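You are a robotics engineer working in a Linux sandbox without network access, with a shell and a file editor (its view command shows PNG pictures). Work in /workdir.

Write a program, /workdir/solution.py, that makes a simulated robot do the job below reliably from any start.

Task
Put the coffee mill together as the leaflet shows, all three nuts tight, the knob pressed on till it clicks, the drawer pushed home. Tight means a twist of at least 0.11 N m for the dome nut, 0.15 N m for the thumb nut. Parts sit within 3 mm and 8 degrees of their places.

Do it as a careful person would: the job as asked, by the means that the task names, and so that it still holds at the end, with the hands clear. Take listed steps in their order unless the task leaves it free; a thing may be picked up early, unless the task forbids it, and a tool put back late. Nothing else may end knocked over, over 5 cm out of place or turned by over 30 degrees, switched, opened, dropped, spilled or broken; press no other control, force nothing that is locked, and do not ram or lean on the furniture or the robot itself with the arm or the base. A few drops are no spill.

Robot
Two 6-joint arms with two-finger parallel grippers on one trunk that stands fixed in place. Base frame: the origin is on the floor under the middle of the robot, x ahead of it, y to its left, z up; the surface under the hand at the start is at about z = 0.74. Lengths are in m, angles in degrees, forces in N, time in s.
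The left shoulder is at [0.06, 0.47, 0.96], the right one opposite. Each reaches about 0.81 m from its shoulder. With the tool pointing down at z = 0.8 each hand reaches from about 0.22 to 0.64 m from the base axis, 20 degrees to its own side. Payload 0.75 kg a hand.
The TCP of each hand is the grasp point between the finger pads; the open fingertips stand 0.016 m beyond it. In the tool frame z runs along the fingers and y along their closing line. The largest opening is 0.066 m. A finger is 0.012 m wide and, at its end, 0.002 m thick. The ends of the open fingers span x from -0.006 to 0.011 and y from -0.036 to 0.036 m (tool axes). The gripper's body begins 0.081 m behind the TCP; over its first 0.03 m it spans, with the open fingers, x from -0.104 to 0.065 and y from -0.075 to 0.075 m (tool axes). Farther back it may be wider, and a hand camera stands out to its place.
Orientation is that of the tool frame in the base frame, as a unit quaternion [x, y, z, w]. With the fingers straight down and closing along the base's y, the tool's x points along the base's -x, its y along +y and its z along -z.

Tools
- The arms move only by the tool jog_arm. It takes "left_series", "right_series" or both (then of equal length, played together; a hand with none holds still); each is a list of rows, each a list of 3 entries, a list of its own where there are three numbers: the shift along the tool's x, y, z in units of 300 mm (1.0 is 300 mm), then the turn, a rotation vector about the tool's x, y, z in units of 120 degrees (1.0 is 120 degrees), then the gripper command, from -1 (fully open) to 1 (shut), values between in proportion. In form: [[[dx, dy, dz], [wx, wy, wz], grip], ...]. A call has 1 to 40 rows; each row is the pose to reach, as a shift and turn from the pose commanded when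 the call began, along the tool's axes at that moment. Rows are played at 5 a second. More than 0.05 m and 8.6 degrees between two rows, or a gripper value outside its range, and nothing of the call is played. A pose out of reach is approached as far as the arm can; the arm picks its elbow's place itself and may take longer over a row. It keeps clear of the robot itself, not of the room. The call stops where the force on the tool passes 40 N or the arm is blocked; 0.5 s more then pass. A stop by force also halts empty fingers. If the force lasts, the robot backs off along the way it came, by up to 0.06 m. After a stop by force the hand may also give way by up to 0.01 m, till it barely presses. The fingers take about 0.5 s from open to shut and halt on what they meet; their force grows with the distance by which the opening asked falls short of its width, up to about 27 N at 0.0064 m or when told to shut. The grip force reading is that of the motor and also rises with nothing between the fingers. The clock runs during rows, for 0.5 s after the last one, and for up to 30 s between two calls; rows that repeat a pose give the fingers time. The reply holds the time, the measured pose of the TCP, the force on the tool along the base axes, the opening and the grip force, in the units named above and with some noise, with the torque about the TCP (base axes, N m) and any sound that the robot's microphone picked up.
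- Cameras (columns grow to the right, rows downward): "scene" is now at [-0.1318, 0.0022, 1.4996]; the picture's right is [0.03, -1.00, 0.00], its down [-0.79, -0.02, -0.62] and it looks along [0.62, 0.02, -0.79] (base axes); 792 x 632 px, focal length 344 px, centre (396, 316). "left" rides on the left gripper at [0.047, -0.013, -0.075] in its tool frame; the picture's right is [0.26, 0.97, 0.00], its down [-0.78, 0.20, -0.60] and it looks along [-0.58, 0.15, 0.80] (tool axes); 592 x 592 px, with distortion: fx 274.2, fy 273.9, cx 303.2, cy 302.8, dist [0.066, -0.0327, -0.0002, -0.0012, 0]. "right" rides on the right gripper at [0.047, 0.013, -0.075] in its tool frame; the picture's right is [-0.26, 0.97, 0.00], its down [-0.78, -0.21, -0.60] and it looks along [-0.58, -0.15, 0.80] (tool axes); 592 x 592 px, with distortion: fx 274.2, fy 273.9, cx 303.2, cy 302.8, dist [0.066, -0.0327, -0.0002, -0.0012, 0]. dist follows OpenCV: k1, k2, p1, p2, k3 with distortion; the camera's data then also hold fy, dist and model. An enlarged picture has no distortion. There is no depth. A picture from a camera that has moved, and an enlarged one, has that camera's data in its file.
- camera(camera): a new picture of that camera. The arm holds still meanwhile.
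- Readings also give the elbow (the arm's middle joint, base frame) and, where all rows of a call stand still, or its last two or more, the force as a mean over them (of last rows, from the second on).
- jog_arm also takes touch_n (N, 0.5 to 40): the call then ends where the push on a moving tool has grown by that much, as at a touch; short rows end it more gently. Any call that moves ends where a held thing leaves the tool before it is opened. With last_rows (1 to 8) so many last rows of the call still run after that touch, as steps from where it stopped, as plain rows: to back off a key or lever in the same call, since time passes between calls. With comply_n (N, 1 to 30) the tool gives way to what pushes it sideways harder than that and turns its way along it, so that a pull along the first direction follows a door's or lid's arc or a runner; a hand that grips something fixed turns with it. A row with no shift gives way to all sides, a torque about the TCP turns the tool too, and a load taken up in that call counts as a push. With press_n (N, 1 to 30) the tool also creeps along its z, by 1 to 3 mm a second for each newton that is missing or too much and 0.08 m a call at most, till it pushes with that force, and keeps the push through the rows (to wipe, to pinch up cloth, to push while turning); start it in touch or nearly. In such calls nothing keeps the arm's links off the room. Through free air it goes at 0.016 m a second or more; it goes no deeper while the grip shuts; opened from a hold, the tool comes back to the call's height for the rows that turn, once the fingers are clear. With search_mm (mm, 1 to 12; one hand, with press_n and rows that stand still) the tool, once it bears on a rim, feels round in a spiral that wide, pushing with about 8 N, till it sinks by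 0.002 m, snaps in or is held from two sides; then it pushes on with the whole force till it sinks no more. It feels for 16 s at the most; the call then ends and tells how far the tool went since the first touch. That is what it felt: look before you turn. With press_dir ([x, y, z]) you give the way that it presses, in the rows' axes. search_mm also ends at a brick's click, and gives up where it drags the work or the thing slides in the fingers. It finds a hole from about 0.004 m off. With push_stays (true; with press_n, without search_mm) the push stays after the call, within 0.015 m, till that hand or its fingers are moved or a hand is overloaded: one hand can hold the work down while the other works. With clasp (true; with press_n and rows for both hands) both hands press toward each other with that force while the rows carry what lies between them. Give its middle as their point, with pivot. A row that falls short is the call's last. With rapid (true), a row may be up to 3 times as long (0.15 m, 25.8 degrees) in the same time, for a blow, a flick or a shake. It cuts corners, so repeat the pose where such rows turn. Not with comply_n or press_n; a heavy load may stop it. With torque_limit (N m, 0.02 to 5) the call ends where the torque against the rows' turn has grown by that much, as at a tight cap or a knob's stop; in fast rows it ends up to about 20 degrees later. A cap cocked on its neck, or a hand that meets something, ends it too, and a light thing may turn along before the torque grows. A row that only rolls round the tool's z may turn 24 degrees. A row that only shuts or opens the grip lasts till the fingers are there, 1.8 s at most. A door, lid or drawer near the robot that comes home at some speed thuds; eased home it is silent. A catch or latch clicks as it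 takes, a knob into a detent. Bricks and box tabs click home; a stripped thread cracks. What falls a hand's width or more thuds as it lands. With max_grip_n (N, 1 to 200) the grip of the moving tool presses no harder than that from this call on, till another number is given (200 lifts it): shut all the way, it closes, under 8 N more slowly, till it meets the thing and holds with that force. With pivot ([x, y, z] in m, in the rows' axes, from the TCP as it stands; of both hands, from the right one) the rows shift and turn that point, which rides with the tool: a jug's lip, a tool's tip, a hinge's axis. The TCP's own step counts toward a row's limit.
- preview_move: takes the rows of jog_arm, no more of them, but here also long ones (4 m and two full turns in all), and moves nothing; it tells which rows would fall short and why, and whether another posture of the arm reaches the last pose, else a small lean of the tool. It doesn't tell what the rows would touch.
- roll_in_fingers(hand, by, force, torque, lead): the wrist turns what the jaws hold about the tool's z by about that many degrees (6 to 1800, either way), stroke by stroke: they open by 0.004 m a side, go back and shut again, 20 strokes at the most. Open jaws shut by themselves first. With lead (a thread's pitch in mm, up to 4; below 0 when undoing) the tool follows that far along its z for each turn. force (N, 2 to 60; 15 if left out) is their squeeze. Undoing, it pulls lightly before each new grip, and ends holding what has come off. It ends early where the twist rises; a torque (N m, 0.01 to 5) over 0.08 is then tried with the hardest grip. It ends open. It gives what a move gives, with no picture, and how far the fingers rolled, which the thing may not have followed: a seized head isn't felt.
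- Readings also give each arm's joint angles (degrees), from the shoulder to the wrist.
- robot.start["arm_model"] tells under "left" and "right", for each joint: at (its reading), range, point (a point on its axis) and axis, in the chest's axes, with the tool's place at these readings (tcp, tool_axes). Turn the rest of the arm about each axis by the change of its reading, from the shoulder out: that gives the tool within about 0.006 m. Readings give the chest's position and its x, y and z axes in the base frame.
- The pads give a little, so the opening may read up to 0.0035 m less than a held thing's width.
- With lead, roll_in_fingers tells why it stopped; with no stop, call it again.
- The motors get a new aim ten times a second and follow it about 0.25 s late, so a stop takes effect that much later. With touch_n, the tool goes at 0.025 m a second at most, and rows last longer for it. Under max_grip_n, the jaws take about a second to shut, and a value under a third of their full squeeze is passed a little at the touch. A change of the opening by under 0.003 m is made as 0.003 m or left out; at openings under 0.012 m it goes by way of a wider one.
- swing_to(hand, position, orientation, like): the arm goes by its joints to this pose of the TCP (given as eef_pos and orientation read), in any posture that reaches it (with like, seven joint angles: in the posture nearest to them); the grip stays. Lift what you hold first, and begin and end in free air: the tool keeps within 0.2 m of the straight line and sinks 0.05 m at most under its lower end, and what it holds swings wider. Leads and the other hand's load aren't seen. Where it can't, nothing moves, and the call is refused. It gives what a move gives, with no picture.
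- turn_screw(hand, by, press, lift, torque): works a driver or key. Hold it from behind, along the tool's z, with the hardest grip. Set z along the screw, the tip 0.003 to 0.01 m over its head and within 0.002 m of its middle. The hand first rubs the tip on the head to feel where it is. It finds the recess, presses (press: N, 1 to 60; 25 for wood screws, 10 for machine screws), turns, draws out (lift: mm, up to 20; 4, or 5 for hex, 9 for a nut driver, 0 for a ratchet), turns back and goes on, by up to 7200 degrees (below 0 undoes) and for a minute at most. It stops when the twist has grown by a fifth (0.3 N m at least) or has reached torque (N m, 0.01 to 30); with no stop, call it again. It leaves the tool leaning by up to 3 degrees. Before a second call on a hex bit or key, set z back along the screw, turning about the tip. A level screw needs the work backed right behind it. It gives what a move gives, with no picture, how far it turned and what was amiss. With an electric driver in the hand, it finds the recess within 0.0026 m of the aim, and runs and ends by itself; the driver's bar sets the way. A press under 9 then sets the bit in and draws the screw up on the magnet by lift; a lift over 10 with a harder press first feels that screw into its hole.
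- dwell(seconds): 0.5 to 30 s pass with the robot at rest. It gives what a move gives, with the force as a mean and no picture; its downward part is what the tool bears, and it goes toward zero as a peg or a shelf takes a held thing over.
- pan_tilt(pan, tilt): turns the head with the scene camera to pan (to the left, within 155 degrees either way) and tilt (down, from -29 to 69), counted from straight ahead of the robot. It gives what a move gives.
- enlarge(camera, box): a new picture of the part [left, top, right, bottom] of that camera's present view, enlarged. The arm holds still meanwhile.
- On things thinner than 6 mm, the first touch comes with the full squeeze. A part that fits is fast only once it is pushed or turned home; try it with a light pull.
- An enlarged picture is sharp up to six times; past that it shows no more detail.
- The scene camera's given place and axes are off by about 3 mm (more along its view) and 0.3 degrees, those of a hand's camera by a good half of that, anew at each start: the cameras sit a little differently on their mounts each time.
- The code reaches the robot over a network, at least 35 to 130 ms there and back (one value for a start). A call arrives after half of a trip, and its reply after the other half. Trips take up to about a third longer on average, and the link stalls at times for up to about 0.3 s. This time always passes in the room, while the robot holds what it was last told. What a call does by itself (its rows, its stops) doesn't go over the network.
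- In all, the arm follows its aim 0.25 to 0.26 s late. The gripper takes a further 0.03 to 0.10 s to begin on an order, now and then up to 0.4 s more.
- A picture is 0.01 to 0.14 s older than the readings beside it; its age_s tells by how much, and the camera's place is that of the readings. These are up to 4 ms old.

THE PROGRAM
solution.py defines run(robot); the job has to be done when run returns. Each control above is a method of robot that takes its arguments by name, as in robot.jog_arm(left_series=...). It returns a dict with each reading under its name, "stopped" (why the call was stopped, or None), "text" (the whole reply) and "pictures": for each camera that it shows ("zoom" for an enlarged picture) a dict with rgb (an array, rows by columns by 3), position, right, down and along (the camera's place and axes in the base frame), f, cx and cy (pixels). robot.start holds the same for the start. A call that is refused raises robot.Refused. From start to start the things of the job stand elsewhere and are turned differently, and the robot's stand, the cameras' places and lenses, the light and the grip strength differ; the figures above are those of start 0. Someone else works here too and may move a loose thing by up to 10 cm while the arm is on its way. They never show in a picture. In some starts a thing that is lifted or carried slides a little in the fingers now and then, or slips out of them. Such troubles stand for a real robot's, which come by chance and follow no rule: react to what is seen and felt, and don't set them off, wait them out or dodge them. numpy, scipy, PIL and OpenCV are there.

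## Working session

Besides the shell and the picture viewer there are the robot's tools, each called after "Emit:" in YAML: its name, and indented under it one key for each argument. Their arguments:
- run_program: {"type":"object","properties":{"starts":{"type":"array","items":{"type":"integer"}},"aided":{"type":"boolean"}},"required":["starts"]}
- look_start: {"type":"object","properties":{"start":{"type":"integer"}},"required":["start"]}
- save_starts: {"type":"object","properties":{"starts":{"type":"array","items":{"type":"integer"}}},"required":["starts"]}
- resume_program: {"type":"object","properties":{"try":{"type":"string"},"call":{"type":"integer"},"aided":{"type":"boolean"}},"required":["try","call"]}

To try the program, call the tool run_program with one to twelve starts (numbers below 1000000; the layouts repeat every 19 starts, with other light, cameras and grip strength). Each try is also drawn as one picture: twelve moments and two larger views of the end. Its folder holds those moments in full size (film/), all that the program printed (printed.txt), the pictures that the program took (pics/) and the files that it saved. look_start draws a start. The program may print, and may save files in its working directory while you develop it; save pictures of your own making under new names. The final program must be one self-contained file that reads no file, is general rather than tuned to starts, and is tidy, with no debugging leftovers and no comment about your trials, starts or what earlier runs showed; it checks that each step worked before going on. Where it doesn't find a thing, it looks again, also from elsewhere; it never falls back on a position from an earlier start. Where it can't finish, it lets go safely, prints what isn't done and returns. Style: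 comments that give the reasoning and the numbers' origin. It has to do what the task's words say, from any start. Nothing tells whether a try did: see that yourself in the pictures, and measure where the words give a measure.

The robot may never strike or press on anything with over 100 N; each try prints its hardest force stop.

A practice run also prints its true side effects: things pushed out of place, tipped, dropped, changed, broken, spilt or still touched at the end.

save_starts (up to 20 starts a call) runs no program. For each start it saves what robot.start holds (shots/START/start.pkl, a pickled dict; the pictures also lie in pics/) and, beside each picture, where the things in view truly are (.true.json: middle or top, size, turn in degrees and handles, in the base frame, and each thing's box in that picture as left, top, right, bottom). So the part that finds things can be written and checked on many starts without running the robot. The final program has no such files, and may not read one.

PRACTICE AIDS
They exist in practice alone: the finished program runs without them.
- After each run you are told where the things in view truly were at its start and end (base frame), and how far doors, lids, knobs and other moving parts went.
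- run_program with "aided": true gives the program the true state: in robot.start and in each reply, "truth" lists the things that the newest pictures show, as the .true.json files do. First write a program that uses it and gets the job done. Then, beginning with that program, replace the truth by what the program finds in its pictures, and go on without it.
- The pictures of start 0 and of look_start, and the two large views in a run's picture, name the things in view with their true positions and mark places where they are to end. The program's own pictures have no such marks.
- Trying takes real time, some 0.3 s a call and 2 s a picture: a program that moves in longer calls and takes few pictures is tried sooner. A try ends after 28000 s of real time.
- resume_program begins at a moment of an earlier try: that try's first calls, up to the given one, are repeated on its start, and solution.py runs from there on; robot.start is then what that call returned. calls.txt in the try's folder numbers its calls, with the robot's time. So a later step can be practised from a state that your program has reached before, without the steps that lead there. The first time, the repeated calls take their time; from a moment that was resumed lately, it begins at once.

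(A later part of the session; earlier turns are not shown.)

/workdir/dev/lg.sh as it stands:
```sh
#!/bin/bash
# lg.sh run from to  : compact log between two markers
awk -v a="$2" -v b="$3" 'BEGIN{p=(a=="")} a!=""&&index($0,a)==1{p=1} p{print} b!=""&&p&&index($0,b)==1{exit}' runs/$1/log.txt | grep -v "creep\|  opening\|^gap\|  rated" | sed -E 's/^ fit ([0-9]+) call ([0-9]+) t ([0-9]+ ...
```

```bash
cd /workdir; dev/lg.sh 035_start8 "=== s08" "" | grep -v "^hand\|^height dome\|^F.*dome:" | head -190
```

```text
=== s08 at call 514 t 782.5 cpu 85
plan spring left 0.65 tilt 10 10
F82 c516 t788 
F83 c519 t791 
pick spring left miss [ 2.6 -0.2 -0.7] [-0.1 0.5 -0.1]
F84 c527 t798 
F85 c530 t804 case:0.97(196)/0.45(11) thumb:0.86(96)/0.00(0) thumb:0.00(0)/0.00(0) 
gate [ 0.4 -0.4 1. ]
left -0.2 [ 5.3 -7.6 5. ]
F86 c556 t825 case:0.98(176)/0.00(0) thumb:0.55(109)/0.00(0) thumb:0.00(0)/0.00(0) 
height spring [0.8 0.6 1.1] 2.6 0
F87 c561 t831 case:0.98(211)/0.00(0) thumb:0.73(109)/0.00(0) thumb:0.83(47)/0.00(0) 
 TRUE spring [ 0. 0. 127.] yaw 24 tilt 0 | mine [ -0.2 0.2 131.1] 150 
height spring [-0.2 0.2 2.7] 1.8 0
=== s09 at call 561 t 831.0 cpu 89
plan collar right 0.71 tilt 0 0
F88 c564 t839 collar:0.66(359)
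F89 c567 t842 collar:0.55(363)
pick collar right miss [-0. -0.2 1.2] [-0.1 -0. -0.2]
F90 c576 t850 collar:0.40(315)
F91 c576 t850 collar:0.41(314)
F92 c579 t854 case:0.93(203)/0.00(0) collar:0.85(148)/0.50(314) thumb:0.88(77)/0.00(0) thumb:0.89(65)/0.00(0) 
gate [ 0.4 -0. 0.1]
left 1.1 [4.4 6.3 7.9]
F93 c598 t871 case:0.98(180)/1.00(8) collar:0.86(133)/0.56(284) thumb:0.75(118)/0.00(0) thumb:0.82(88)/0.00(0) 
height collar [0. 0.2 0.4] 0.6 0
F94 c603 t876 case:0.98(239)/1.00(12) collar:0.92(129)/0.47(342) thumb:0.74(91)/0.00(0) thumb:0.86(74)/0.00(0) 
 TRUE collar [ 0. 0. 143.] yaw 129 tilt 0 | mine [ -0.4 0.4 145.2] -120 
height collar [ 0.1 -0.3 0.7] 0.6 0
=== s10 at call 603 t 876.3 cpu 95
F95 c606 t880 case:0.95(255)/1.00(25) collar:0.91(112)/0.49(345) thumb:0.82(78)/0.00(0) thumb:0.91(64)/0.00(0) 
 turn [ 8. -4. -7. -8. -9. -10. -9. -8. 6. 11. 13. 16. 20. 23. 27. 35. 48. 56. 63. 65. 63. 58. 50. 37. 31. 25. 24. 21. 16. 13.]
 TRUE cone burr [ 0. 0. 60.] yaw 74 tilt 0 | mine [ 0.3 -0. 61.6] 163 
plan crank right 0.7 tilt 10 10
F96 c609 t886 crank:0.01(400)
Trouble: the crank is not where it was seen.
F97 c627 t906 case:0.97(256)/1.00(27) collar:0.90(112)/0.49(346) thumb:0.77(78)/0.00(0) thumb:0.89(64)/0.00(0) 
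 turn [-8. -9. -9. -8. 5. 9. 10. 13. 15. 19. 23. 32. 48. 57. 64. 67. 66. 61. 52. 40. 29. 27. 25. 24. 19. 16. 9. -4. -6. -7.]
 TRUE cone burr [ 0. 0. 60.] yaw 74 tilt 0 | mine [ 0.3 -0. 61.6] 163 
plan crank right 1.08 tilt 10 10
F98 c630 t914 crank:0.91(400)
F99 c633 t916 crank:0.81(400)
pick crank right miss [0.3 2.6 0.8] [-0.6 0.1 0.1]
F100 c642 t925 crank:0.75(392)
F101 c645 t930 case:0.97(188)/1.00(97) crank:0.96(247)/0.84(388) collar:0.96(120)/0.70(263) thumb:0.72(97)/0.00(0) thumb:0.88(65)/0.89(148) 
gate [-0.2 0.4 0.5]
left 3.6 [1.7 4.7 9.7]
F102 c668 t950 case:0.97(175)/0.78(23) crank:0.95(236)/0.82(384) collar:0.95(81)/0.51(180) thumb:0.63(140)/0.00(0) thumb:0.90(78)/0.95(156) 
height crank [-0.4 0. 2.3] 1.8 0
F103 c673 t956 case:0.98(201)/1.00(75) crank:0.96(225)/0.79(399) collar:0.88(96)/0.45(176) thumb:0.69(107)/0.00(0) thumb:0.87(69)/0.79(34) 
 TRUE crank [ 0.2 -3.9 143. ] yaw -107 tilt 8 | mine [ -0.6 -2. 154.8] -107 
height crank [-0.3 -0.1 1.1] 5.9 0
=== s11 at call 673 t 956.3 cpu 111
plan dome nut right 1.04 tilt 0 0
pick dome nut right miss [-0.3 0. -0.3] [-0.1 -0.3 -0.3]
gate [-0. 0.3 -1.7]
left -0.3 [13.9 20.7 12.5]
 TRUE dome nut [ -0.1 -3.6 169. ] yaw -155 tilt 2 | mine [ -1.2 -2.7 170.5] -106 
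=== dome_on at call 712 t 997.9 cpu 118
hold 3.6 right 270 -99 80 0.015
 turn [-37. -36. -39. -54. -43. -40. -38. -48. -55. -58. -59. -75. -70. -73. -69. -64. -62. -63. -64. -67. -63. -60. -58. -54. -53. -50. -49. -48. -46
 -15. -19. -19. -22. -24. -27. -33. -31. -30. -30. -28. -23. -19. -18. -18. 19. 45. 44. 13. -9. -15. -16. -20. -24. -25. -28. -29. -28. -29. -31. -30.
 -15. -11. -11. -16. -26. -33. -39. -42. -49. -53. -50. -46. -47. -51. -56. -53. -47. -46. -46. -49. -48. -62. -63. -73. -62. -61. -63. -64. -66. -63.
 TRUE dome nut [ -0.1 -3.6 169. ] yaw -155 tilt 2 | mine [ -1.1 -2.7 170.5] -108 
crank left -9
 turn [-32. -33. -37. -40. -34. -33. -42. -42. -50. -71. -72. -81. -90. -84. -87. -89. -89. -90. -94. -98. -90. -86. -81. -76. -71. -70. -61. -61. -57
 1. -0. 0. 1. 0. -0. -2. -2. 0. 1. 10. 5. -0. 4. 2. -1. 16. 43. 26. -4. -8. -9. -8. -14. -19. -19. -19. -21. -25. -25. -18. -15. -11. -5. -6. -4. -7. 
 1. -2. -2. -2. -3. -17. -33. -42. -48. -64. -72. -75. -70. -68. -75. -80. -79. -74. -75. -77. -71. -73. -68. -82. -75. -79. -72. -73. -63. -58. -56. 
 TRUE dome nut [ -0.1 -3.6 169. ] yaw -155 tilt 2 | mine [ -1.2 -2.8 170.4] -107 
 [734 jog_arm] stopped in row 4 (right hand): the torque grew by the amount asked; the commanded pose is now the measured one stopped in row 4 (right 
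turn False -0.05 21.1 [ -8.9 -12.9 0. ] -29
 turn [-72. -69. -64. -47. -44. -39. -24. -23. -57. -31. -27. -23. -31. -47. -54. -60. -59. -64. -69. -75. -75. -77. -79. -77. -80. -74. -76. -75. -71
 -57. -48. -40. -31. -19. -14. -8. -6. -5. -3. -1. -1. -1. 2. 4. 7. 12. 10. 4. 2. -4. -10. -6. -9. -16. -16. -25. -30. -31. -35. -37. -40. -42. -39. -
 -3. -2. 1. 4. 4. 4. 0. -2. -4. -5. -7. -10. -10. -11. -7. -10. -21. -33. -44. -52. -53. -69. -74. -64. -77. -73. -69. -76. -72. -70. -78. -75. -77. -
 TRUE dome nut [ -0.1 -3.6 169. ] yaw -167 tilt 2 | mine [ -0.7 -3.5 169.9] -109 
turn True -0.03 31.2 [-6.6 -9.2 -4.2] -43
 turn [-70. -77. -62. -71. -60. -61. -51. -41. -39. -38. -44. -47. -39. -42. -29. -32. -47. -45. -40. -44. -53. -58. -58. -59. -56. -64. -66. -61. -59
 -68. -64. -63. -62. -59. -57. -53. -50. -33. -32. -25. -10. 3. 16. 13. 16. 18. 16. 9. 6. 3. 0. -3. -2. -3. -6. -13. -19. -29. -32. -34. -30. -29. -36
 -13. -4. 3. 11. 11. 9. 7. 5. 5. -1. -1. -2. -2. -1. 0. 1. -1. -0. 5. -13. -28. -45. -44. -51. -65. -67. -72. -70. -68. -79. -83. -81. -69. -83.]
 TRUE dome nut [ -0.1 -3.6 168. ] yaw -94 tilt 2 | mine [ -0.6 -3.2 169.3] -113 
turn True 0.02 30.8 [ 8. 11.9 0.8] -43
 turn [-66. -79. -68. -76. -65. -76. -54. -58. -49. -44. -40. -43. -50. -54. -48. -28. -27. -40. -41. -42. -46. -59. -61. -59. -62. -61. -68. -67. -65
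 -71. -70. -66. -66. -66. -62. -61. -58. -50. -35. -35. -25. -12. -2. 9. 10. 11. 12. 14. 10. 7. 5. 4. 1. -1. -2. -5. -9. -15. -23. -33. -34. -32. -30.
 -34. -26. -11. -4. 2. 9. 8. 6. 6. 5. -1. -2. -2. -4. -3. -4. -3. -5. -5. -3. -6. -11. -19. -42. -41. -48. -61. -66. -67. -73. -70. -82. -80. -81.]
 TRUE dome nut [ -0.1 -3.6 167. ] yaw 18 tilt 2 | mine [ -0.3 -3.3 168.7] -112 
turn True -0.04 31.2 [ -7.6 -11.2 -6.9] -43
 turn [-69. -76. -68. -75. -56. -74. -60. -57. -43. -46. -41. -41. -49. -52. -53. -30. -29. -42. -44. -49. -57. -60. -60. -59. -60. -67. -69. -68. -59
 -64. -64. -61. -58. -59. -55. -54. -48. -42. -30. -28. -21. -7. -0. 7. 9. 13. 14. 15. 10. 6. 4. 3. 1. 1. 1. -4. -8. -14. -21. -31. -31. -25. -23. -26
 -33. -25. -14. -5. 2. 6. 7. 4. 3. 2. -1. -3. -1. -1. -3. -2. -0. -1. -2. 2. 2. -11. -18. -36. -32. -44. -54. -61. -64. -70. -67. -78. -82. -79.]
 TRUE dome nut [ -0.1 -3.6 167. ] yaw 159 tilt 2 | mine [ -0.9 -2.9 168.1] -112 
turn True 0.02 31.2 [ 3. 4.7 -0.7] -43
 turn [-72. -76. -72. -73. -62. -75. -59. -59. -50. -39. -40. -43. -48. -57. -51. -29. -28. -43. -45. -46. -55. -63. -61. -62. -60. -68. -71. -69. -56
 -67. -67. -63. -61. -57. -57. -52. -49. -44. -28. -29. -19. -8. 1. 6. 8. 14. 16. 15. 11. 7. 4. 1. -1. -1. -1. -4. -8. -16. -24. -31. -33. -27. -26. -
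 -33. -24. -13. -2. 4. 10. 7. 5. 4. 1. -0. -2. -2. -2. -3. -2. -1. -2. -1. 2. 1. -9. -18. -36. -35. -48. -55. -67. -66. -75. -69. -83. -80. -83.]
 TRUE dome nut [ -1.5 -3.3 166. ] yaw -49 tilt 2 | mine [ -1.3 -2.8 167.8] -112 
turn True 0.01 31.0 [-1.9 -3.1 -2.6] -43
 turn [-69. -77. -72. -77. -62. -81. -57. -61. -53. -47. -43. -52. -55. -51. -53. -35. -38. -55. -49. -52. -62. -65. -62. -60. -64. -71. -72. -66. -72
 -68. -65. -65. -60. -60. -55. -51. -49. -45. -34. -24. -16. -4. 5. 6. 9. 13. 17. 16. 9. 5. 4. -0. -1. -2. -2. -6. -11. -19. -29. -33. -31. -27. -25. 
 -32. -21. -11. -2. 8. 11. 7. 5. 5. 2. 0. -3. -2. -2. -2. -1. -0. -2. -2. -0. -3. -9. -16. -35. -36. -45. -56. -65. -65. -74. -70. -79. -82. -83.]
 TRUE dome nut [ -1.5 -3.3 166. ] yaw 53 tilt 2 | mine [ -1.4 -2.6 167.2] -111 
turn True 0.01 30.8 [ -8.9 -12.9 -4.7] -43
 turn [-65. -77. -64. -77. -62. -74. -67. -60. -55. -42. -41. -47. -52. -55. -40. -40. -38. -53. -54. -54. -64. -63. -61. -63. -69. -72. -73. -65. -65
 -65. -64. -62. -60. -57. -56. -50. -48. -42. -31. -24. -16. -6. 2. 4. 7. 11. 15. 14. 9. 6. 5. 2. -1. 0. 0. -4. -8. -17. -26. -33. -29. -27. -27. -30.
 -32. -24. -11. -1. 5. 9. 8. 6. 3. 2. -3. -3. -1. -1. -1. -1. -0. -1. -3. 1. -2. -9. -18. -38. -36. -44. -53. -63. -66. -71. -70. -78. -79. -82.]
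 TRUE dome nut [ -1.5 -3.3 165. ] yaw 134 tilt 2 | mine [ -1.5 -2.7 166.5] -112 
turn True -0.01 31.0 [-3.8 -3.7 -2.4] -44
 turn [-75. -78. -73. -82. -64. -71. -61. -59. -52. -43. -40. -48. -55. -52. -54. -30. -30. -47. -46. -50. -62. -64. -62. -61. -60. -70. -72. -68. -63
 -65. -64. -60. -59. -57. -57. -52. -48. -42. -31. -29. -18. -6. 3. 5. 7. 12. 16. 16. 10. 7. 2. -1. -2. -2. -1. -6. -10. -19. -28. -33. -32. -26. -26.
 -32. -19. -9. -1. 6. 7. 6. 6. 3. 1. -0. -3. -2. -2. -1. -1. 0. -1. -1. 4. 4. -12. -26. -37. -33. -56. -57. -67. -66. -74. -70. -79. -80. -84.]
 TRUE dome nut [ -1.5 -3.3 165. ] yaw -138 tilt 2 | mine [ -1.5 -2.6 166. ] -111 
turn True -0.02 31.2 [5.1 7. 1.6] -43
 turn [-79. -72. -75. -79. -66. -77. -63. -60. -53. -37. -41. -50. -54. -48. -29. -27. -28. -39. -38. -43. -56. -62. -60. -61. -63. -68. -71. -65. -59
 -65. -67. -63. -59. -58. -54. -51. -48. -43. -31. -23. -15. -4. 3. 9. 10. 15. 14. 14. 10. 6. 1. 2. -1. -0. -0. -4. -7. -17. -29. -33. -28. -25. -24. 
 -31. -18. -9. -1. 7. 9. 7. 5. 2. 2. -2. -2. -3. -1. -2. -1. -2. -2. -1. 2. -1. -11. -18. -36. -37. -43. -57. -67. -69. -74. -71. -81. -82. -77.]
 TRUE dome nut [ -1.5 -3.3 164. ] yaw -50 tilt 2 | mine [ -1.3 -2.7 165.4] -113 
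turn True -0.03 31.2 [-5.9 -7.8 -2.4] -43
 turn [-70. -82. -74. -76. -65. -77. -54. -60. -53. -43. -40. -50. -55. -54. -55. -32. -32. -42. -44. -46. -55. -62. -59. -58. -57. -65. -68. -65. -60
 -66. -63. -61. -58. -55. -51. -44. -37. -24. -19. -5. 7. 23. 18. 13. 9. 8. 3. 2. 2. 3. 3. 4. 3. -3. -2. -5. -11. -16. -23. -30. -29. -23. -24. -26. -
 -28. -24. -11. -7. -3. 2. 1. 3. 2. 1. -3. -4. -4. -3. -3. -2. -1. -1. -1. -2. -1. 2. -12. -26. -35. -33. -51. -58. -60. -62. -64. -76. -82. -83.]
 TRUE dome nut [ -1.2 -1.9 164. ] yaw 65 tilt 1 | mine [ -1.7 -1.8 164.9] -125 
turn True -0.03 30.8 [11.1 15.1 2.9] -43
 turn [-71. -86. -87. -90. -71. -90. -72. -83. -69. -83. -54. -57. -54. -40. -42. -52. -57. -52. -30. -25. -26. -40. -41. -42. -47. -64. -63. -59. -65
 -88. -83. -81. -70. -68. -69. -65. -63. -58. -55. -52. -52. -51. -38. -36. -28. -17. -11. -7. -8. -7. -5. -4. -4. -2. -4. -7. -8. -6. -6. -8. -12. -1
 -28. -28. -31. -41. -40. -34. -21. -18. -11. -5. -4. -4. -4. -6. -6. -5. -6. -5. -5. -4. -4. -4. -3. -2. 3. -4. -8. -25. -36. -50. -49. -60. -73. -75
 TRUE dome nut [ 1.3 -3.9 163. ] yaw 134 tilt 2 | mine [ 0.5 -2.9 164.5] -57 
turn True -0.03 31.5 [-11.8 -15.8 -3.1] -43
 turn [-23. -22. -46. -56. -58. -58. -61. -60. -68. -65. -51. -59. -63. -77. -78. -72. -73. -71. -84. -87. -87. -84. -75. -71. -69. -68. -65. -63. -60
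 7. 5. 4. 1. 1. -1. -1. -1. -6. -10. -19. -30. -30. -30. -27. -25. -25. -28. -29. -35. -33. -33. -33. -32. -33. -29. -15. -9. -4. 3. 3. 3. 4. 4. 2. -3
 7. -6. -18. -33. -36. -39. -48. -51. -51. -62. -57. -58. -71. -78. -76. -66. -72. -70. -72. -71. -71. -64. -62. -54. -50. -41. -41. -44. -50. -43. -3
 TRUE dome nut [ -0.3 -1.4 164. ] yaw 32 tilt 1 | mine [ -1. -1.1 164.6] -117 
turn True 0.01 30.599999999999998 [-6.8 -8.5 -4. ] -43
 turn [-86. -89. -75. -87. -74. -82. -66. -83. -61. -63. -59. -40. -47. -56. -59. -60. -39. -32. -48. -43. -46. -50. -57. -62. -61. -61. -67. -72. -71
 -75. -74. -74. -73. -68. -63. -59. -54. -47. -44. -30. -28. -20. -8. -5. -1. -4. -3. -5. -4. -2. -2. -2. -2. -4. -5. -6. -6. -11. -15. -21. -28. -35.
 29. -12. -29. -19. -18. -16. -8. -4. -1. -2. -3. -5. -7. -5. -6. -6. -6. -7. -6. -6. -6. -4. -1. -5. -11. -25. -32. -48. -45. -58. -70. -81. -73. -88
 TRUE dome nut [ 2.4 -2. 163. ] yaw 104 tilt 2 | mine [ 1.9 -1.9 164.5] -44 
turn True 0.02 31.5 [ -9.2 -14.5 -4.7] -43
 turn [-61. -63. -65. -64. -72. -67. -57. -72. -65. -75. -76. -77. -79. -85. -90. -91. -87. -74. -72. -73. -75. -74. -73. -71. -69. -65. -62. -55. -42
 3. 5. 4. 12. 28. 5. -14. -17. -21. -25. -24. -23. -32. -33. -34. -39. -40. -40. -40. -41. -41. -35. -26. -15. -8. -2. -1. -2. -0. -2. -0. -1. -0. 1. 
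 -41. -38. -62. -55. -57. -64. -78. -68. -84. -83. -79. -79. -80. -83. -78. -64. -72. -70. -60. -50. -42. -38. -41. -43. -39. -38. -38. -42. -47. -45.
 TRUE dome nut [ 2.1 -3.4 163. ] yaw -41 tilt 2 | mine [ 1.3 -2.7 164.5] -82 
 [819 jog_arm] stopped in row 37 (right hand): the torque grew by the amount asked; the commanded pose is now the measured one stopped in row 37 (righ
turn False -0.02 22.7 [-7.5 -9.6 -4.1] 39
 turn [-81. -84. -75. -70. -69. -75. -74. -72. -71. -67. -66. -66. -58. -52. -42. -37. -26. -11. 2. -2. -3. -1. 0. 1. 1. 2. 4. 3. 4. 3. 4. 3. -3. -10.
 -27. -18. -14. -21. -15. -14. -15. -12. 1. -0. -5. -3. -1. 2. 7. 11. 12. 12. 10. 7. 6. 7. 5. 6. 6. -5. -20. -29. -34. -46. -55. -61. -62. -70. -64. -
 -86. -64. -61. -59. -59. -44. -35. -31. -34. -46. -39. -40. -40. -42. -44. -44. -41. -46. -36. -42. -59. -60. -63. -65. -74. -74. -75. -72. -80. -79.
 TRUE dome nut [ 1.3 -3.9 163. ] yaw -111 tilt 2 | mine [ 0.4 -3.1 165.2] -85 
 [826 jog_arm] stopped in row 14 (right hand): the torque grew by the amount asked; the commanded pose is now the measured one stopped in row 14 (righ
turn False -0.06 22.7 [11.3 14.6 7.8] -17
 turn [-16. -17. -29. -30. -45. -50. -58. -65. -74. -72. -82. -83. -89. -80. -86. -79. -86. -85. -87. -84. -81. -76. -77. -73. -70. -73. -67. -68. -71
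 4. 6. 4. 3. 4. 1. 1. 0. -1. -5. -7. -2. -7. -10. -9. -2. 13. 23. 24. 1. -15. -16. -20. -27. -23. -19. -19. -20. -16. -7. -1. -1. -0. -1. -1. -1. -3. 
 4. 0. -3. -9. -27. -37. -30. -52. -59. -64. -63. -67. -75. -74. -70. -66. -51. -81. -66. -85. -73. -85. -73. -76. -74. -66. -57. -49. -40. -31. -25. 
 TRUE dome nut [ 1.3 -3.9 163. ] yaw -115 tilt 2 | mine [ 0.3 -3. 164.9] -84 
 turn [-14. -21. -27. -33. -50. -49. -55. -64. -76. -76. -82. -86. -85. -82. -86. -77. -88. -87. -85. -75. -74. -74. -73. -70. -71. -73. -69. -69. -67
 5. 5. 5. 3. 2. -1. -1. -0. -1. -3. -3. -8. -15. -13. -13. -6. 22. 37. 24. -8. -19. -18. -24. -26. -23. -20. -18. -18. -11. -5. -3. -1. -0. -1. -0. -4
 4. 5. -7. -14. -27. -36. -34. -54. -63. -63. -63. -70. -74. -72. -72. -56. -70. -73. -79. -78. -76. -78. -74. -80. -68. -62. -54. -47. -38. -28. -23.
 TRUE dome nut [ 1.3 -3.9 163. ] yaw -115 tilt 2 | mine [ 0.2 -3. 164.9] -84 
crank left -84
turn True -0.04 22.9 [-4.6 -3.7 0.1] -40
 turn [-37. -40. -44. -45. -41. -44. -26. -26. -38. -35. -43. -53. -58. -58. -63. -62. -73. -65. -64. -69. -65. -74. -73. -75. -78. -79. -78. -84. -86
 -27. -15. -7. -4. -2. 0. -1. 1. 0. 1. 2. 2. 1. 0. -1. -4. -6. -14. -21. -27. -34. -34. -34. -27. -25. -30. -32. -37. -37. -36. -39. -41. -40. -36. -2
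 4. 6. 4. 1. 1. 0. 0. 0. 2. 1. 6. -7. -20. -35. -39. -42. -63. -65. -71. -71. -83. -77. -88. -88. -76. -87. -81. -73. -78. -72. -63. -63. -47. -49.]
 TRUE dome nut [ 3.3 -1.5 163. ] yaw -32 tilt 2 | mine [ 2.2 -1. 164.7] 24 
crank left 24
turn True -0.01 24.9 [ 6.8 7.6 -0.4] -20
 turn [ -6. 3. 0. 0. 1. 2. 1. 2. 3. 4. 7. 6. 8. 7. 6. 1. -2. -7. -12. -19. -24. -30. -35. -31. -29. -25. -26. -26. -24. -25. -33. -32. -33. -37. -34. 
 19. 15. 11. 6. 5. 3. 1. -4. -5. -4. 1. -4. -8. -23. -34. -37. -46. -57. -58. -67. -73. -75. -75. -57. -81. -69. -85. -72. -81. -83. -72. -65. -69. -7
 -49. -38. -41. -44. -57. -68. -78. -81. -83. -90. -89. -90. -84. -81. -78. -79. -77. -78. -83. -74. -78. -80. -83. -79. -84. -77. -73. -69. -63. -59.
 TRUE dome nut [ 3.3 -1.5 163. ] yaw -56 tilt 2 | mine [ 2.3 -1.5 164.8] -27 
crank left -27
turn True -0.02 22.9 [ 3.2 3.4 -0.1] 17
 turn [-52. -51. -42. -32. -27. -12. -7. -1. 3. 2. 2. 2. 2. 1. 2. 2. 2. 3. 2. -2. -5. -11. -17. -22. -31. -34. -37. -38. -40. -38. -38. -36. -30. -30.
 -2. -1. -1. -1. -1. -3. -4. -2. -3. -3. -1. -1. -1. -0. 2. -5. -11. -22. -26. -40. -44. -25. -37. -48. -19. 23. 85. 24. -16. -43. -44. -51. -60. -63.
 -61. -61. -58. -57. -52. -48. -37. -39. -41. -58. -55. -44. -43. -63. -69. -76. -89. -88. -97. -92. -89. -90. -88. -91. -92. -85. -83. -83. -77. -76.
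 TRUE dome nut [ 3.3 -1.5 163. ] yaw -29 tilt 2 | mine [ 2.2 -1.2 165.1] -1 
crank left -1
=== s12 at call 857 t 1337.6 cpu 214
plan knob right 3.72 tilt 42 40
F133 c859 t1342 knob:0.88(399)
F134 c862 t1345 knob:0.87(399)
pick knob right miss [0.4 1.5 0.4] [-0.3 0.2 -0.2]
F135 c870 t1352 knob:0.86(384)
gate [-0.2 0.6 1. ]
left 2.8 [0.8 2.4 8.4]
height knob [-0.1 0.5 2.5] 0.1 0
pressed 15 [-1.4 -0.7 35.7] False
pressed 22 [-2.4 -7.9 34.8] False
pressed 30 [ -4.1 -15.6 33.6] False
 TRUE knob [ 72.3 -23.2 161. ] yaw 111 tilt 2 | mine [ 72.5 -22.9 164.7] -92 
height knob [ 0.4 -0.1 3.1] 0.8 0
Trouble: the knob is not pressed on.
```

```bash
cd /workdir; sed -i 's/grep -v "creep\\|  opening/grep -v "creep\\|^  turn \\[\\|^ *-\\?[0-9]*\\. \\|  opening/' dev/lg.sh; dev/lg.sh 035_start3 "=== s12" "" | head -40; echo; grep -n -i "click\|crack\|sound\|thud" runs/035_start*/log.txt | cut -c1-250 | head; dev/lg.sh 035_start3 "=== dome_on" "=== s12" | grep -v "^hand\|^height\|^F" | cut -c1-110
```

```text
=== s12 at call 1032 t 1558.9 cpu 267
plan knob right 5.47 tilt 22 60
F165 c1035 t1575 knob:0.97(400)
F166 c1038 t1577 knob:0.92(400)
pick knob right miss [ 1.5 -1.7 0.8] [ 0.4 0.1 -0.4]
F167 c1047 t1587 knob:0.92(385)
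F168 c1050 t1592 case:0.99(115)/0.97(37) knob:0.90(180)/0.91(385) crank:0.89(152)/0.80(197) collar:0.65(51)/0.00(0) dome:0.92(132)/0.00(0) thumb:0.97(
gate [-0.2 0.4 -0.8]
left 2.7 [3.3 2.8 9.2]
F169 c1073 t1612 case:0.93(15)/1.00(23) knob:0.92(180)/0.94(384) crank:0.99(149)/0.74(84) collar:0.67(67)/0.00(0) dome:0.87(212)/0.00(0) thumb:0.00(0)
height knob [-0.5 0.1 2.2] 1.5 0
pressed 15 [-8.6 -3.2 30.7] False
pressed 22 [ -9.3 -11.2 30.1] False
pressed 30 [-11. -18.5 29.2] False
F170 c1086 t1634 case:0.97(279)/0.93(125) knob:0.94(134)/0.63(396) crank:0.52(127)/0.20(229) collar:0.80(40)/0.00(0) dome:0.85(74)/0.00(0) thumb:0.95(
 [1094 jog_arm] None heard: snap
pressed 15 [ -5.6 -19.6 51.8] False
pressed 22 [ -5.7 -23.1 52.5] False
pressed 30 [ -8.3 -29.2 52.1] False
F171 c1103 t1656 case:0.89(314)/0.00(5) knob:0.43(156)/0.20(393) crank:0.68(60)/0.56(25) collar:0.76(42)/0.00(0) dome:0.83(77)/0.00(0) thumb:0.89(9)/0
 TRUE knob [ 69.5 -29.4 161. ] yaw 167 tilt 2 | mine [ 74.5 -1.4 162.2] -3 
Trouble: the knob is not to be seen in its place.
Trouble: the knob is not to be seen.
Trouble: the knob is not to be seen.
Trouble: the knob is not to be seen.
Trouble: the knob is not to be seen.
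Trouble: the knob is not to be seen.
Not done: the knob pressed on, the drawer pushed home.

=== dome_on at call 872 t 1210.9 cpu 157
hold 3.1 left 180 -169 80 0.015
 TRUE dome nut [ 2.7 0.8 169. ] yaw 27 tilt 2 | mine [ 2.7 -0.8 170.6] -67 
crank left 131
turn True 0.01 22.599999999999998 [ 6.2 -9.2 -0.4] 44
 TRUE dome nut [ -0.9 0.5 169. ] yaw -53 tilt 0 | mine [ -0.1 -0.8 169.9] -140 
crank left 58
turn True 0.06 19.599999999999998 [ 2.8 -4.1 5.9] 13
 TRUE dome nut [ 0. 0. 169.] yaw -100 tilt 0 | mine [ -0.4 -0.6 170. ] -141 
crank left 57
turn True 0.03 22.9 [ 12.4 -21. 7.9] 12
 TRUE dome nut [ -0.9 0.5 169. ] yaw -156 tilt 0 | mine [ -0.3 -0.6 169.8] 164 
crank left 2
 TRUE dome nut [ -0.9 0.5 169. ] yaw -156 tilt 0 | mine [ -0.6 -0.6 169.7] 164 
turn True 0.03 31.099999999999998 [-2. 3.4 -2. ] -43
 TRUE dome nut [ -0.9 0.5 168. ] yaw -46 tilt 0 | mine [ -0.6 -0.9 169.1] 162 
turn True 0.0 31.099999999999998 [-1.5 0. -0.9] -44
 TRUE dome nut [ -0.9 0.5 167. ] yaw 37 tilt 1 | mine [ -1. -0.8 168.7] 161 
turn True 0.0 31.099999999999998 [-1.7 2.7 -0.6] -43
 TRUE dome nut [ -0.9 0.5 167. ] yaw 146 tilt 1 | mine [ -1. -0.6 168.4] 161 
turn True 0.03 31.099999999999998 [-1.2 2.2 0.4] -43
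 TRUE dome nut [ -0.9 0.5 166. ] yaw -113 tilt 1 | mine [ -0.9 -0.8 167.8] 161 
turn True -0.01 31.099999999999998 [ 4.9 -8.9 3.8] -43
 TRUE dome nut [ -0.9 0.5 166. ] yaw -50 tilt 1 | mine [ -0.7 -1. 167. ] 161 
turn True 0.01 31.099999999999998 [-0.7 0.3 -1.2] -43
 TRUE dome nut [ -0.9 0.5 165. ] yaw 70 tilt 1 | mine [ -0.8 -0.7 166.4] 161 
turn True -0.02 31.099999999999998 [0.7 0. 0.4] -43
 TRUE dome nut [ -0.9 0.5 165. ] yaw 176 tilt 1 | mine [ -0.8 -0.7 165.9] 163 
turn True -0.02 30.7 [-1.4 -0.3 0.7] -43
 TRUE dome nut [ -0.9 0.5 164. ] yaw -66 tilt 1 | mine [ -0.7 -0.9 165.4] 163 
turn True 0.0 31.099999999999998 [-4.1 6.3 -1.2] -43
 TRUE dome nut [ -0.9 0.5 164. ] yaw 25 tilt 0 | mine [ -0.6 -0.8 165. ] 163 
 [969 jog_arm] stopped in row 5 (left hand): the torque grew by the amount asked; the commanded pose is now th
turn False -0.02 22.9 [-6.3 9.9 1.1] 11
 TRUE dome nut [ -0.9 0.5 163. ] yaw -24 tilt 1 | mine [ -0.9 -0.7 164.6] 167 
 [976 jog_arm] stopped in row 37 (left hand): the torque grew by the amount asked; the commanded pose is now t
turn False -0.06 22.9 [ 14. -21.6 11.7] 38
 TRUE dome nut [ -0.9 0.5 163. ] yaw -104 tilt 1 | mine [ -0.8 -0.2 164.3] 159 
 [983 jog_arm] stopped in row 10 (left hand): the torque grew by the amount asked; the commanded pose is now t
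turn False -0.05 22.599999999999998 [ 13.4 -20.6 11.9] -26
 TRUE dome nut [ -0.9 0.5 163. ] yaw -108 tilt 1 | mine [ -1.2 -0.7 164.4] 162 
 TRUE dome nut [ -0.9 0.5 163. ] yaw -108 tilt 1 | mine [ -1.1 -0.9 164.5] 160 
crank left 189
turn True 0.05 22.9 [-2.8 4.8 0.7] 43
 TRUE dome nut [ -0.9 0.5 163. ] yaw 164 tilt 1 | mine [ -0.4 0.1 164.5] 73 
crank left 102
turn True 0.03 22.9 [-5.9 9.9 -0.1] 44
 TRUE dome nut [ 0.5 0.9 163. ] yaw 78 tilt 1 | mine [ 1. 0.6 164.7] -13 
crank left 16
turn True 0.06 22.599999999999998 [ 15.3 -23.9 7.7] -28
 TRUE dome nut [ 2.3 2.1 163. ] yaw 77 tilt 2 | mine [ 2.8 1.2 164.9] -17 
crank left 12
turn True 0.04 22.2 [ 7.4 -10.5 -0.4] -33
 TRUE dome nut [ 3.2 1.7 163. ] yaw 73 tilt 2 | mine [ 3.4 0.7 165. ] -21 
crank left 8
turn True 0.03 22.599999999999998 [0.3 1. 0.3] -36
 TRUE dome nut [ 3.2 1.7 163. ] yaw 80 tilt 2 | mine [ 3.2 0.7 164.8] -14 
crank left 15
turn True 0.02 22.9 [-13.9 22.5 -8.5] -29
 TRUE dome nut [ 3.2 1.7 163. ] yaw 65 tilt 2 | mine [ 3.3 0.3 164.8] -28 
crank left 1
=== s12 at call 1032 t 1558.9 cpu 267
```

```bash
cd /workdir; sed -n '1074,1100p' runs/035_start3/calls.txt | cut -c1-170; grep -n -B12 -A1 "pressed 15" runs/035_start3/log.txt | cut -c1-170 | tail -32; ls runs/035_start3 | grep -v "^ov\|^fit"
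```

```text
1074 1616.9 s jog_arm
1075 1617.7 s swing_to
1076 1619.5 s jog_arm
1077 1620.5 s swing_to
1078 1622.3 s jog_arm
1079 1623.1 s swing_to
1080 1623.9 s swing_to
1081 1624.9 s jog_arm
1082 1626.7 s jog_arm
1083 1631.3 s jog_arm
1084 1634.9 s jog_arm
1085 1635.0 s camera
1086 1635.1 s enlarge
1087 1640.6 s jog_arm
1088 1641.6 s jog_arm
1089 1642.5 s swing_to
1090 1643.3 s swing_to
1091 1644.1 s swing_to
1092 1644.9 s swing_to
1093 1645.7 s swing_to
1094 1647.5 s jog_arm
1095 1648.3 s swing_to
1096 1650.1 s jog_arm
1097 1650.9 s swing_to
1098 1652.7 s jog_arm
1099 1653.6 s swing_to
1100 1655.4 s jog_arm
1124-   creep [  0.7  -0.6 -10.4] [-0.   0.2 -0.3] lead [0.7 0.9 4.5] f [2.  3.2 6.2]
1125-   creep [ 0.6 -0.6 -9. ] [-0.1  0.2 -0.3] lead [0.9 0.7 3.9] f [3.  3.7 5.4]
1126-   creep [ 0.6 -0.6 -6.9] [-0.   0.2 -0.4] lead [0.8 0.7 4. ] f [2.  2.4 5.3]
1127-   creep [ 0.7 -0.5 -5.5] [-0.   0.2 -0.4] lead [1.1 0.7 3.4] f [2.4 3.  4.6]
1128-   creep [ 0.6 -0.4 -4.1] [ 0.   0.1 -0. ] lead [1.2 0.6 2.8] f [2.3 1.6 5.1]
1129-   creep [ 0.5 -0.9 -3.8] [-0.2  0.1 -0.1] lead [1.1 0.1 1.2] f [2.5 2.2 7. ]
1130-   creep [ 0.5 -1.  -3.4] [-0.4  0.   0. ] lead [ 1.2 -0.  -0.4] f [2.3 3.  6.2]
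1131-   creep [ 0.3 -1.5 -3.1] [-0.6  0.1  0. ] lead [ 1.1 -0.5 -2.1] f [3.  3.1 8. ]
1132-   creep [ 0.3 -1.9 -2.7] [-0.8  0.   0.1] lead [ 1.1 -1.  -3.6] f [3.3 2.8 9.2]
1133-left 2.7 [3.3 2.8 9.2]
1134- fit 169 call 1073 t 1612.3: case [ 0.4 -0.1 0.3] [-0.4 -0.2 -0.2]; cone burr [0. 0. 0.1] [ 0.  0.6 -0.1]; crank [-0. -0. 0.] [-0.1 0.2 0. ]; knob [ 0.1 0. -0.2] [-0
1135-height knob [-0.5  0.1  2.2] 1.5 0
1136:pressed 15 [-8.6 -3.2 30.7] False
1137-pressed 22 [ -9.3 -11.2  30.1] False
1138-pressed 30 [-11.  -18.5  29.2] False
1139- fit 170 call 1086 t 1634.9: case [0.5 1.1 0.3] [0.6 0.3 0.8]; cone burr [-0. 0. -0.] [-0.2 -0.7 -1. ]; crank [ 0.2 -0.1 -0. ] [ 0. -0.1 0. ]; knob [-1.  0.9 1.3] [1
1140-   creep [ -0.   -0.2 -39.7] [-2.   0.5 -0.4] lead [-1.2  0.1  3.8] f [ 2.5 -4.8  6.2]
1141-   creep [  1.7   0.3 -15.3] [-1.2 -0.3 -0.3] lead [ 0.5  0.6 10.1] f [  6.4 -10.4   5.1]
1142-   creep [  1.2   0.4 -13.5] [-0.9 -0.4 -0.4] lead [0.9 0.8 8.9] f [ 5.  -8.9  6. ]
1143-   creep [  0.1  -0.7 -10.9] [-0.9 -0.4  0.2] lead [ 0.4 -0.1  8.6] f [ 4.2 -9.4  6.2]
1144-   creep [-0.1  0.5 -8.1] [-0.4 -0.3  0.3] lead [0.3 0.6 8.3] f [ 4.9 -8.8  4.9]
1145-   creep [ 0.1 -0.2 -4.8] [-0.5 -0.4  0.3] lead [0.4 0.2 8.7] f [ 5.8 -9.8  4.4]
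1146-   creep [ 0.1 -0.2  0.6] [-0.3 -0.2  0. ] lead [ 0.4 -0.  11. ] f [  9.1 -15.5   8.3]
1147-   [1094 jog_arm] None heard: snap
1148:pressed 15 [ -5.6 -19.6  51.8] False
1149-pressed 22 [ -5.7 -23.1  52.5] False
calls.txt
film
film.png
log.txt
pics
printed.txt
solution.py
state_dome_on.pkl
state_s01.pkl
state_s02.pkl
state_s03.pkl
state_s04.pkl
state_s05.pkl
state_s06.pkl
state_s07.pkl
state_s08.pkl
state_s09.pkl
state_s10.pkl
state_s11.pkl
state_s12.pkl
```

```bash
cd /workdir; cat dev/mont.py; cd runs/035_start3; python ../../dev/mont.py /tmp/m.png ov169* ov170* ov171* 2>&1 | tail -1; ls ov16[5-9]* ov17[0-2]*
```

```text
import sys,pickle
from PIL import Image, ImageDraw
def mont(ims,out,cols=3,size=None,tags=None,rot=False):
    ims=[Image.fromarray(i) if not isinstance(i,Image.Image) else i for i in ims]
    if rot: ims=[i.rotate(180) for i in ims]
    w,h=(size,size) if size else ims[0].size
    W=Image.new('RGB',(cols*w,((len(ims)+cols-1)//cols)*h))
    for i,im in enumerate(ims):
        im=im.copy()
        if size: 
            k=size/max(im.size); im=im.resize((int(im.size[0]*k),int(im.size[1]*k)),Image.LANCZOS)
        if tags: ImageDraw.Draw(im).text((3,3),str(tags[i]),fill=(255,0,255))
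        W.paste(im,((i%cols)*w,(i//cols)*h))
    W.save(out)
ov165_knob.jpg
ov166_knob.jpg
ov167_knob.jpg
ov168_case+cone+crank+knob.jpg
ov169_case+cone+crank+knob.jpg
ov170_case+cone+crank+knob.jpg
ov171_case+cone+crank+knob.jpg
```

```bash
cd /workdir; cat > dev/m.py <<'E'
import sys,glob
sys.path.insert(0,'/workdir/dev')
from PIL import Image, ImageDraw
# m.py run cols height n1 n2 ... : montage of overlays
run,cols,h=sys.argv[1],int(sys.argv[2]),int(sys.argv[3])
ims=[]
for n in sys.argv[4:]:
    f=glob.glob(f'/workdir/runs/{run}/ov{int(n):03d}*')[0] if n.isdigit() else glob.glob(f'/workdir/runs/{run}/{n}*')[0]
    im=Image.open(f).convert('RGB'); im=im.resize((im.size[0]*h//im.size[1],h),Image.LANCZOS); ImageDraw.Draw(im).text((3,3),n,fill=(255,0,255)); ims.append(im)
rows=[ims[i:i+cols] for i in range(0,len(ims),cols)]
W=Image.new('RGB',(max(sum(i.size[0] for i in r) for r in rows),h*len(rows)))
for y,r in enumerate(rows):
    x=0
    for i in r: W.paste(i,(x,y*h)); x+=i.size[0]
W.save('/tmp/m.png')
E
python dev/m.py 035_start3 1 450 169 170 171
```

```text
(no output)
```

View /tmp/m.png

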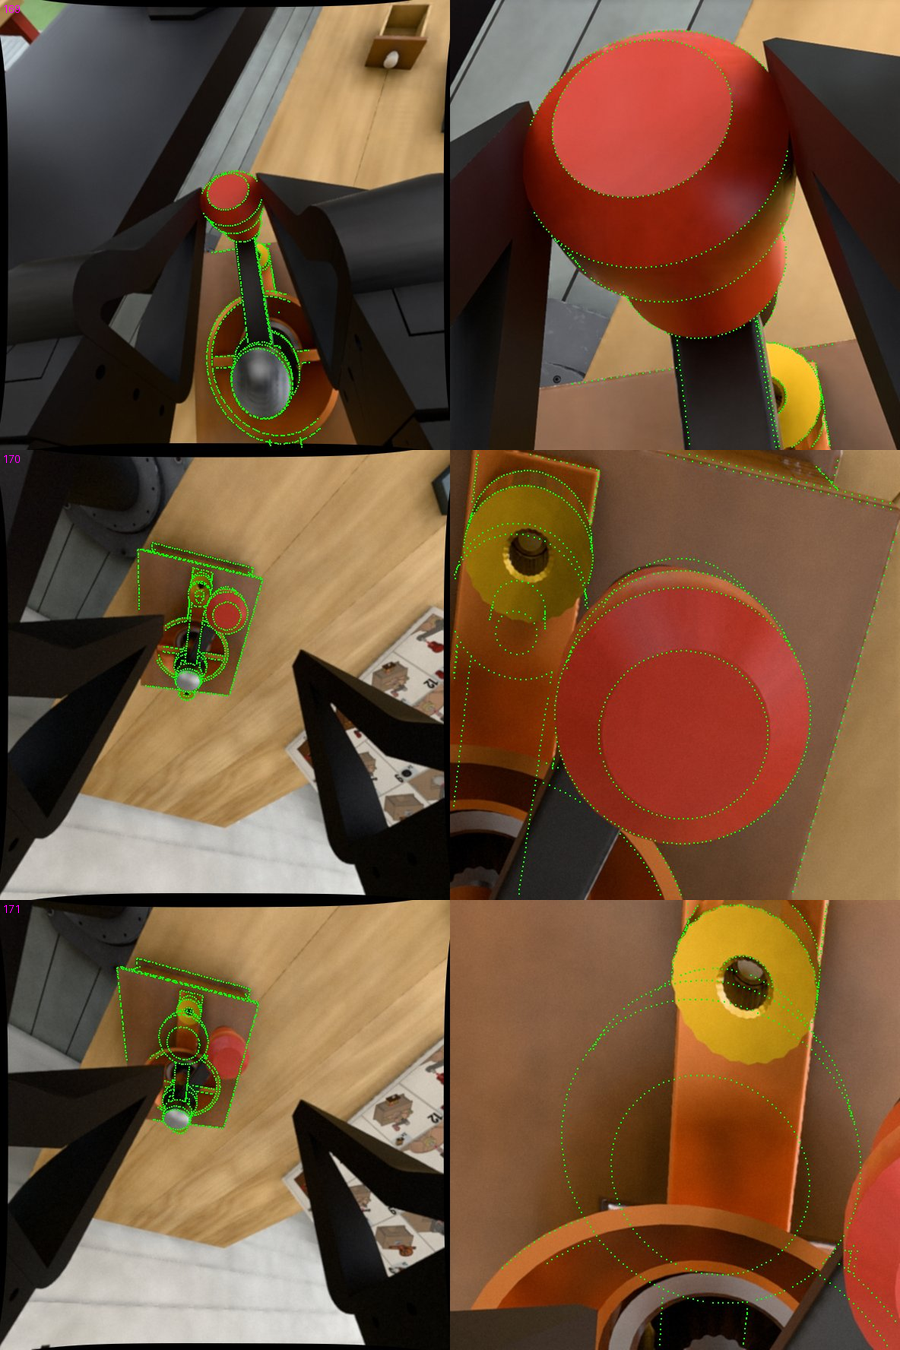

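```bash
cd /workdir; dev/lg.sh 035_start2 "=== s01" "" | head -40; python dev/m.py 035_start8 4 330 88 89 90 91
```

```text
=== s01 at call 27 t 53.6 cpu 18
slide left [380. -60. 740.] 150.0 ['hopper', 'crank', 'collar']
F7 c29 t59 
F8 c32 t62 
pick hopper right miss [ 1.1 -1.7 -1. ] [0.3 0.3 0.1]
F9 c40 t69 
F10 c42 t72 
down 3.8367494331373875
F11 c53 t87 crank:0.97(400)
F12 c56 t89 crank:0.94(400)
pick crank right miss [0.5 0.3 0.5] [-0.1 -0. -0.1]
F13 c65 t97 crank:0.85(389)
F14 c67 t102 crank:0.90(388)
down 4.74077653379168
F15 c80 t120 collar:0.60(366)
F16 c83 t122 collar:0.48(361)
Trouble: the collar is not where it was seen.
slide left [380. -30. 740.] 150.0 ['collar']
F17 c100 t149 collar:0.62(364)
F18 c103 t151 collar:0.54(362)
pick collar left miss [ 2.8 -0.4 1.9] [0.1 0.5 0.1]
F19 c112 t160 collar:0.37(315)
F20 c112 t160 collar:0.38(315)
Trouble: the collar has slipped in the fingers.
F21 c116 t164 collar:0.37(317)
F22 c116 t164 collar:0.39(316)
Trouble: the collar has slipped in the fingers.
F23 c120 t169 collar:0.36(317)
F24 c120 t169 collar:0.36(316)
Trouble: the collar has slipped in the fingers.
F25 c124 t174 collar:0.38(315)
F26 c124 t174 collar:0.37(315)
Trouble: the collar has slipped in the fingers.
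F27 c128 t178 collar:0.38(317)
F28 c128 t178 collar:0.38(314)
Trouble: the collar has slipped in the fingers.
F29 c132 t183 collar:0.36(317)
F30 c132 t183 collar:0.36(315)
Trouble: the collar has slipped in the fingers.
F31 c136 t187 collar:0.36(317)
```

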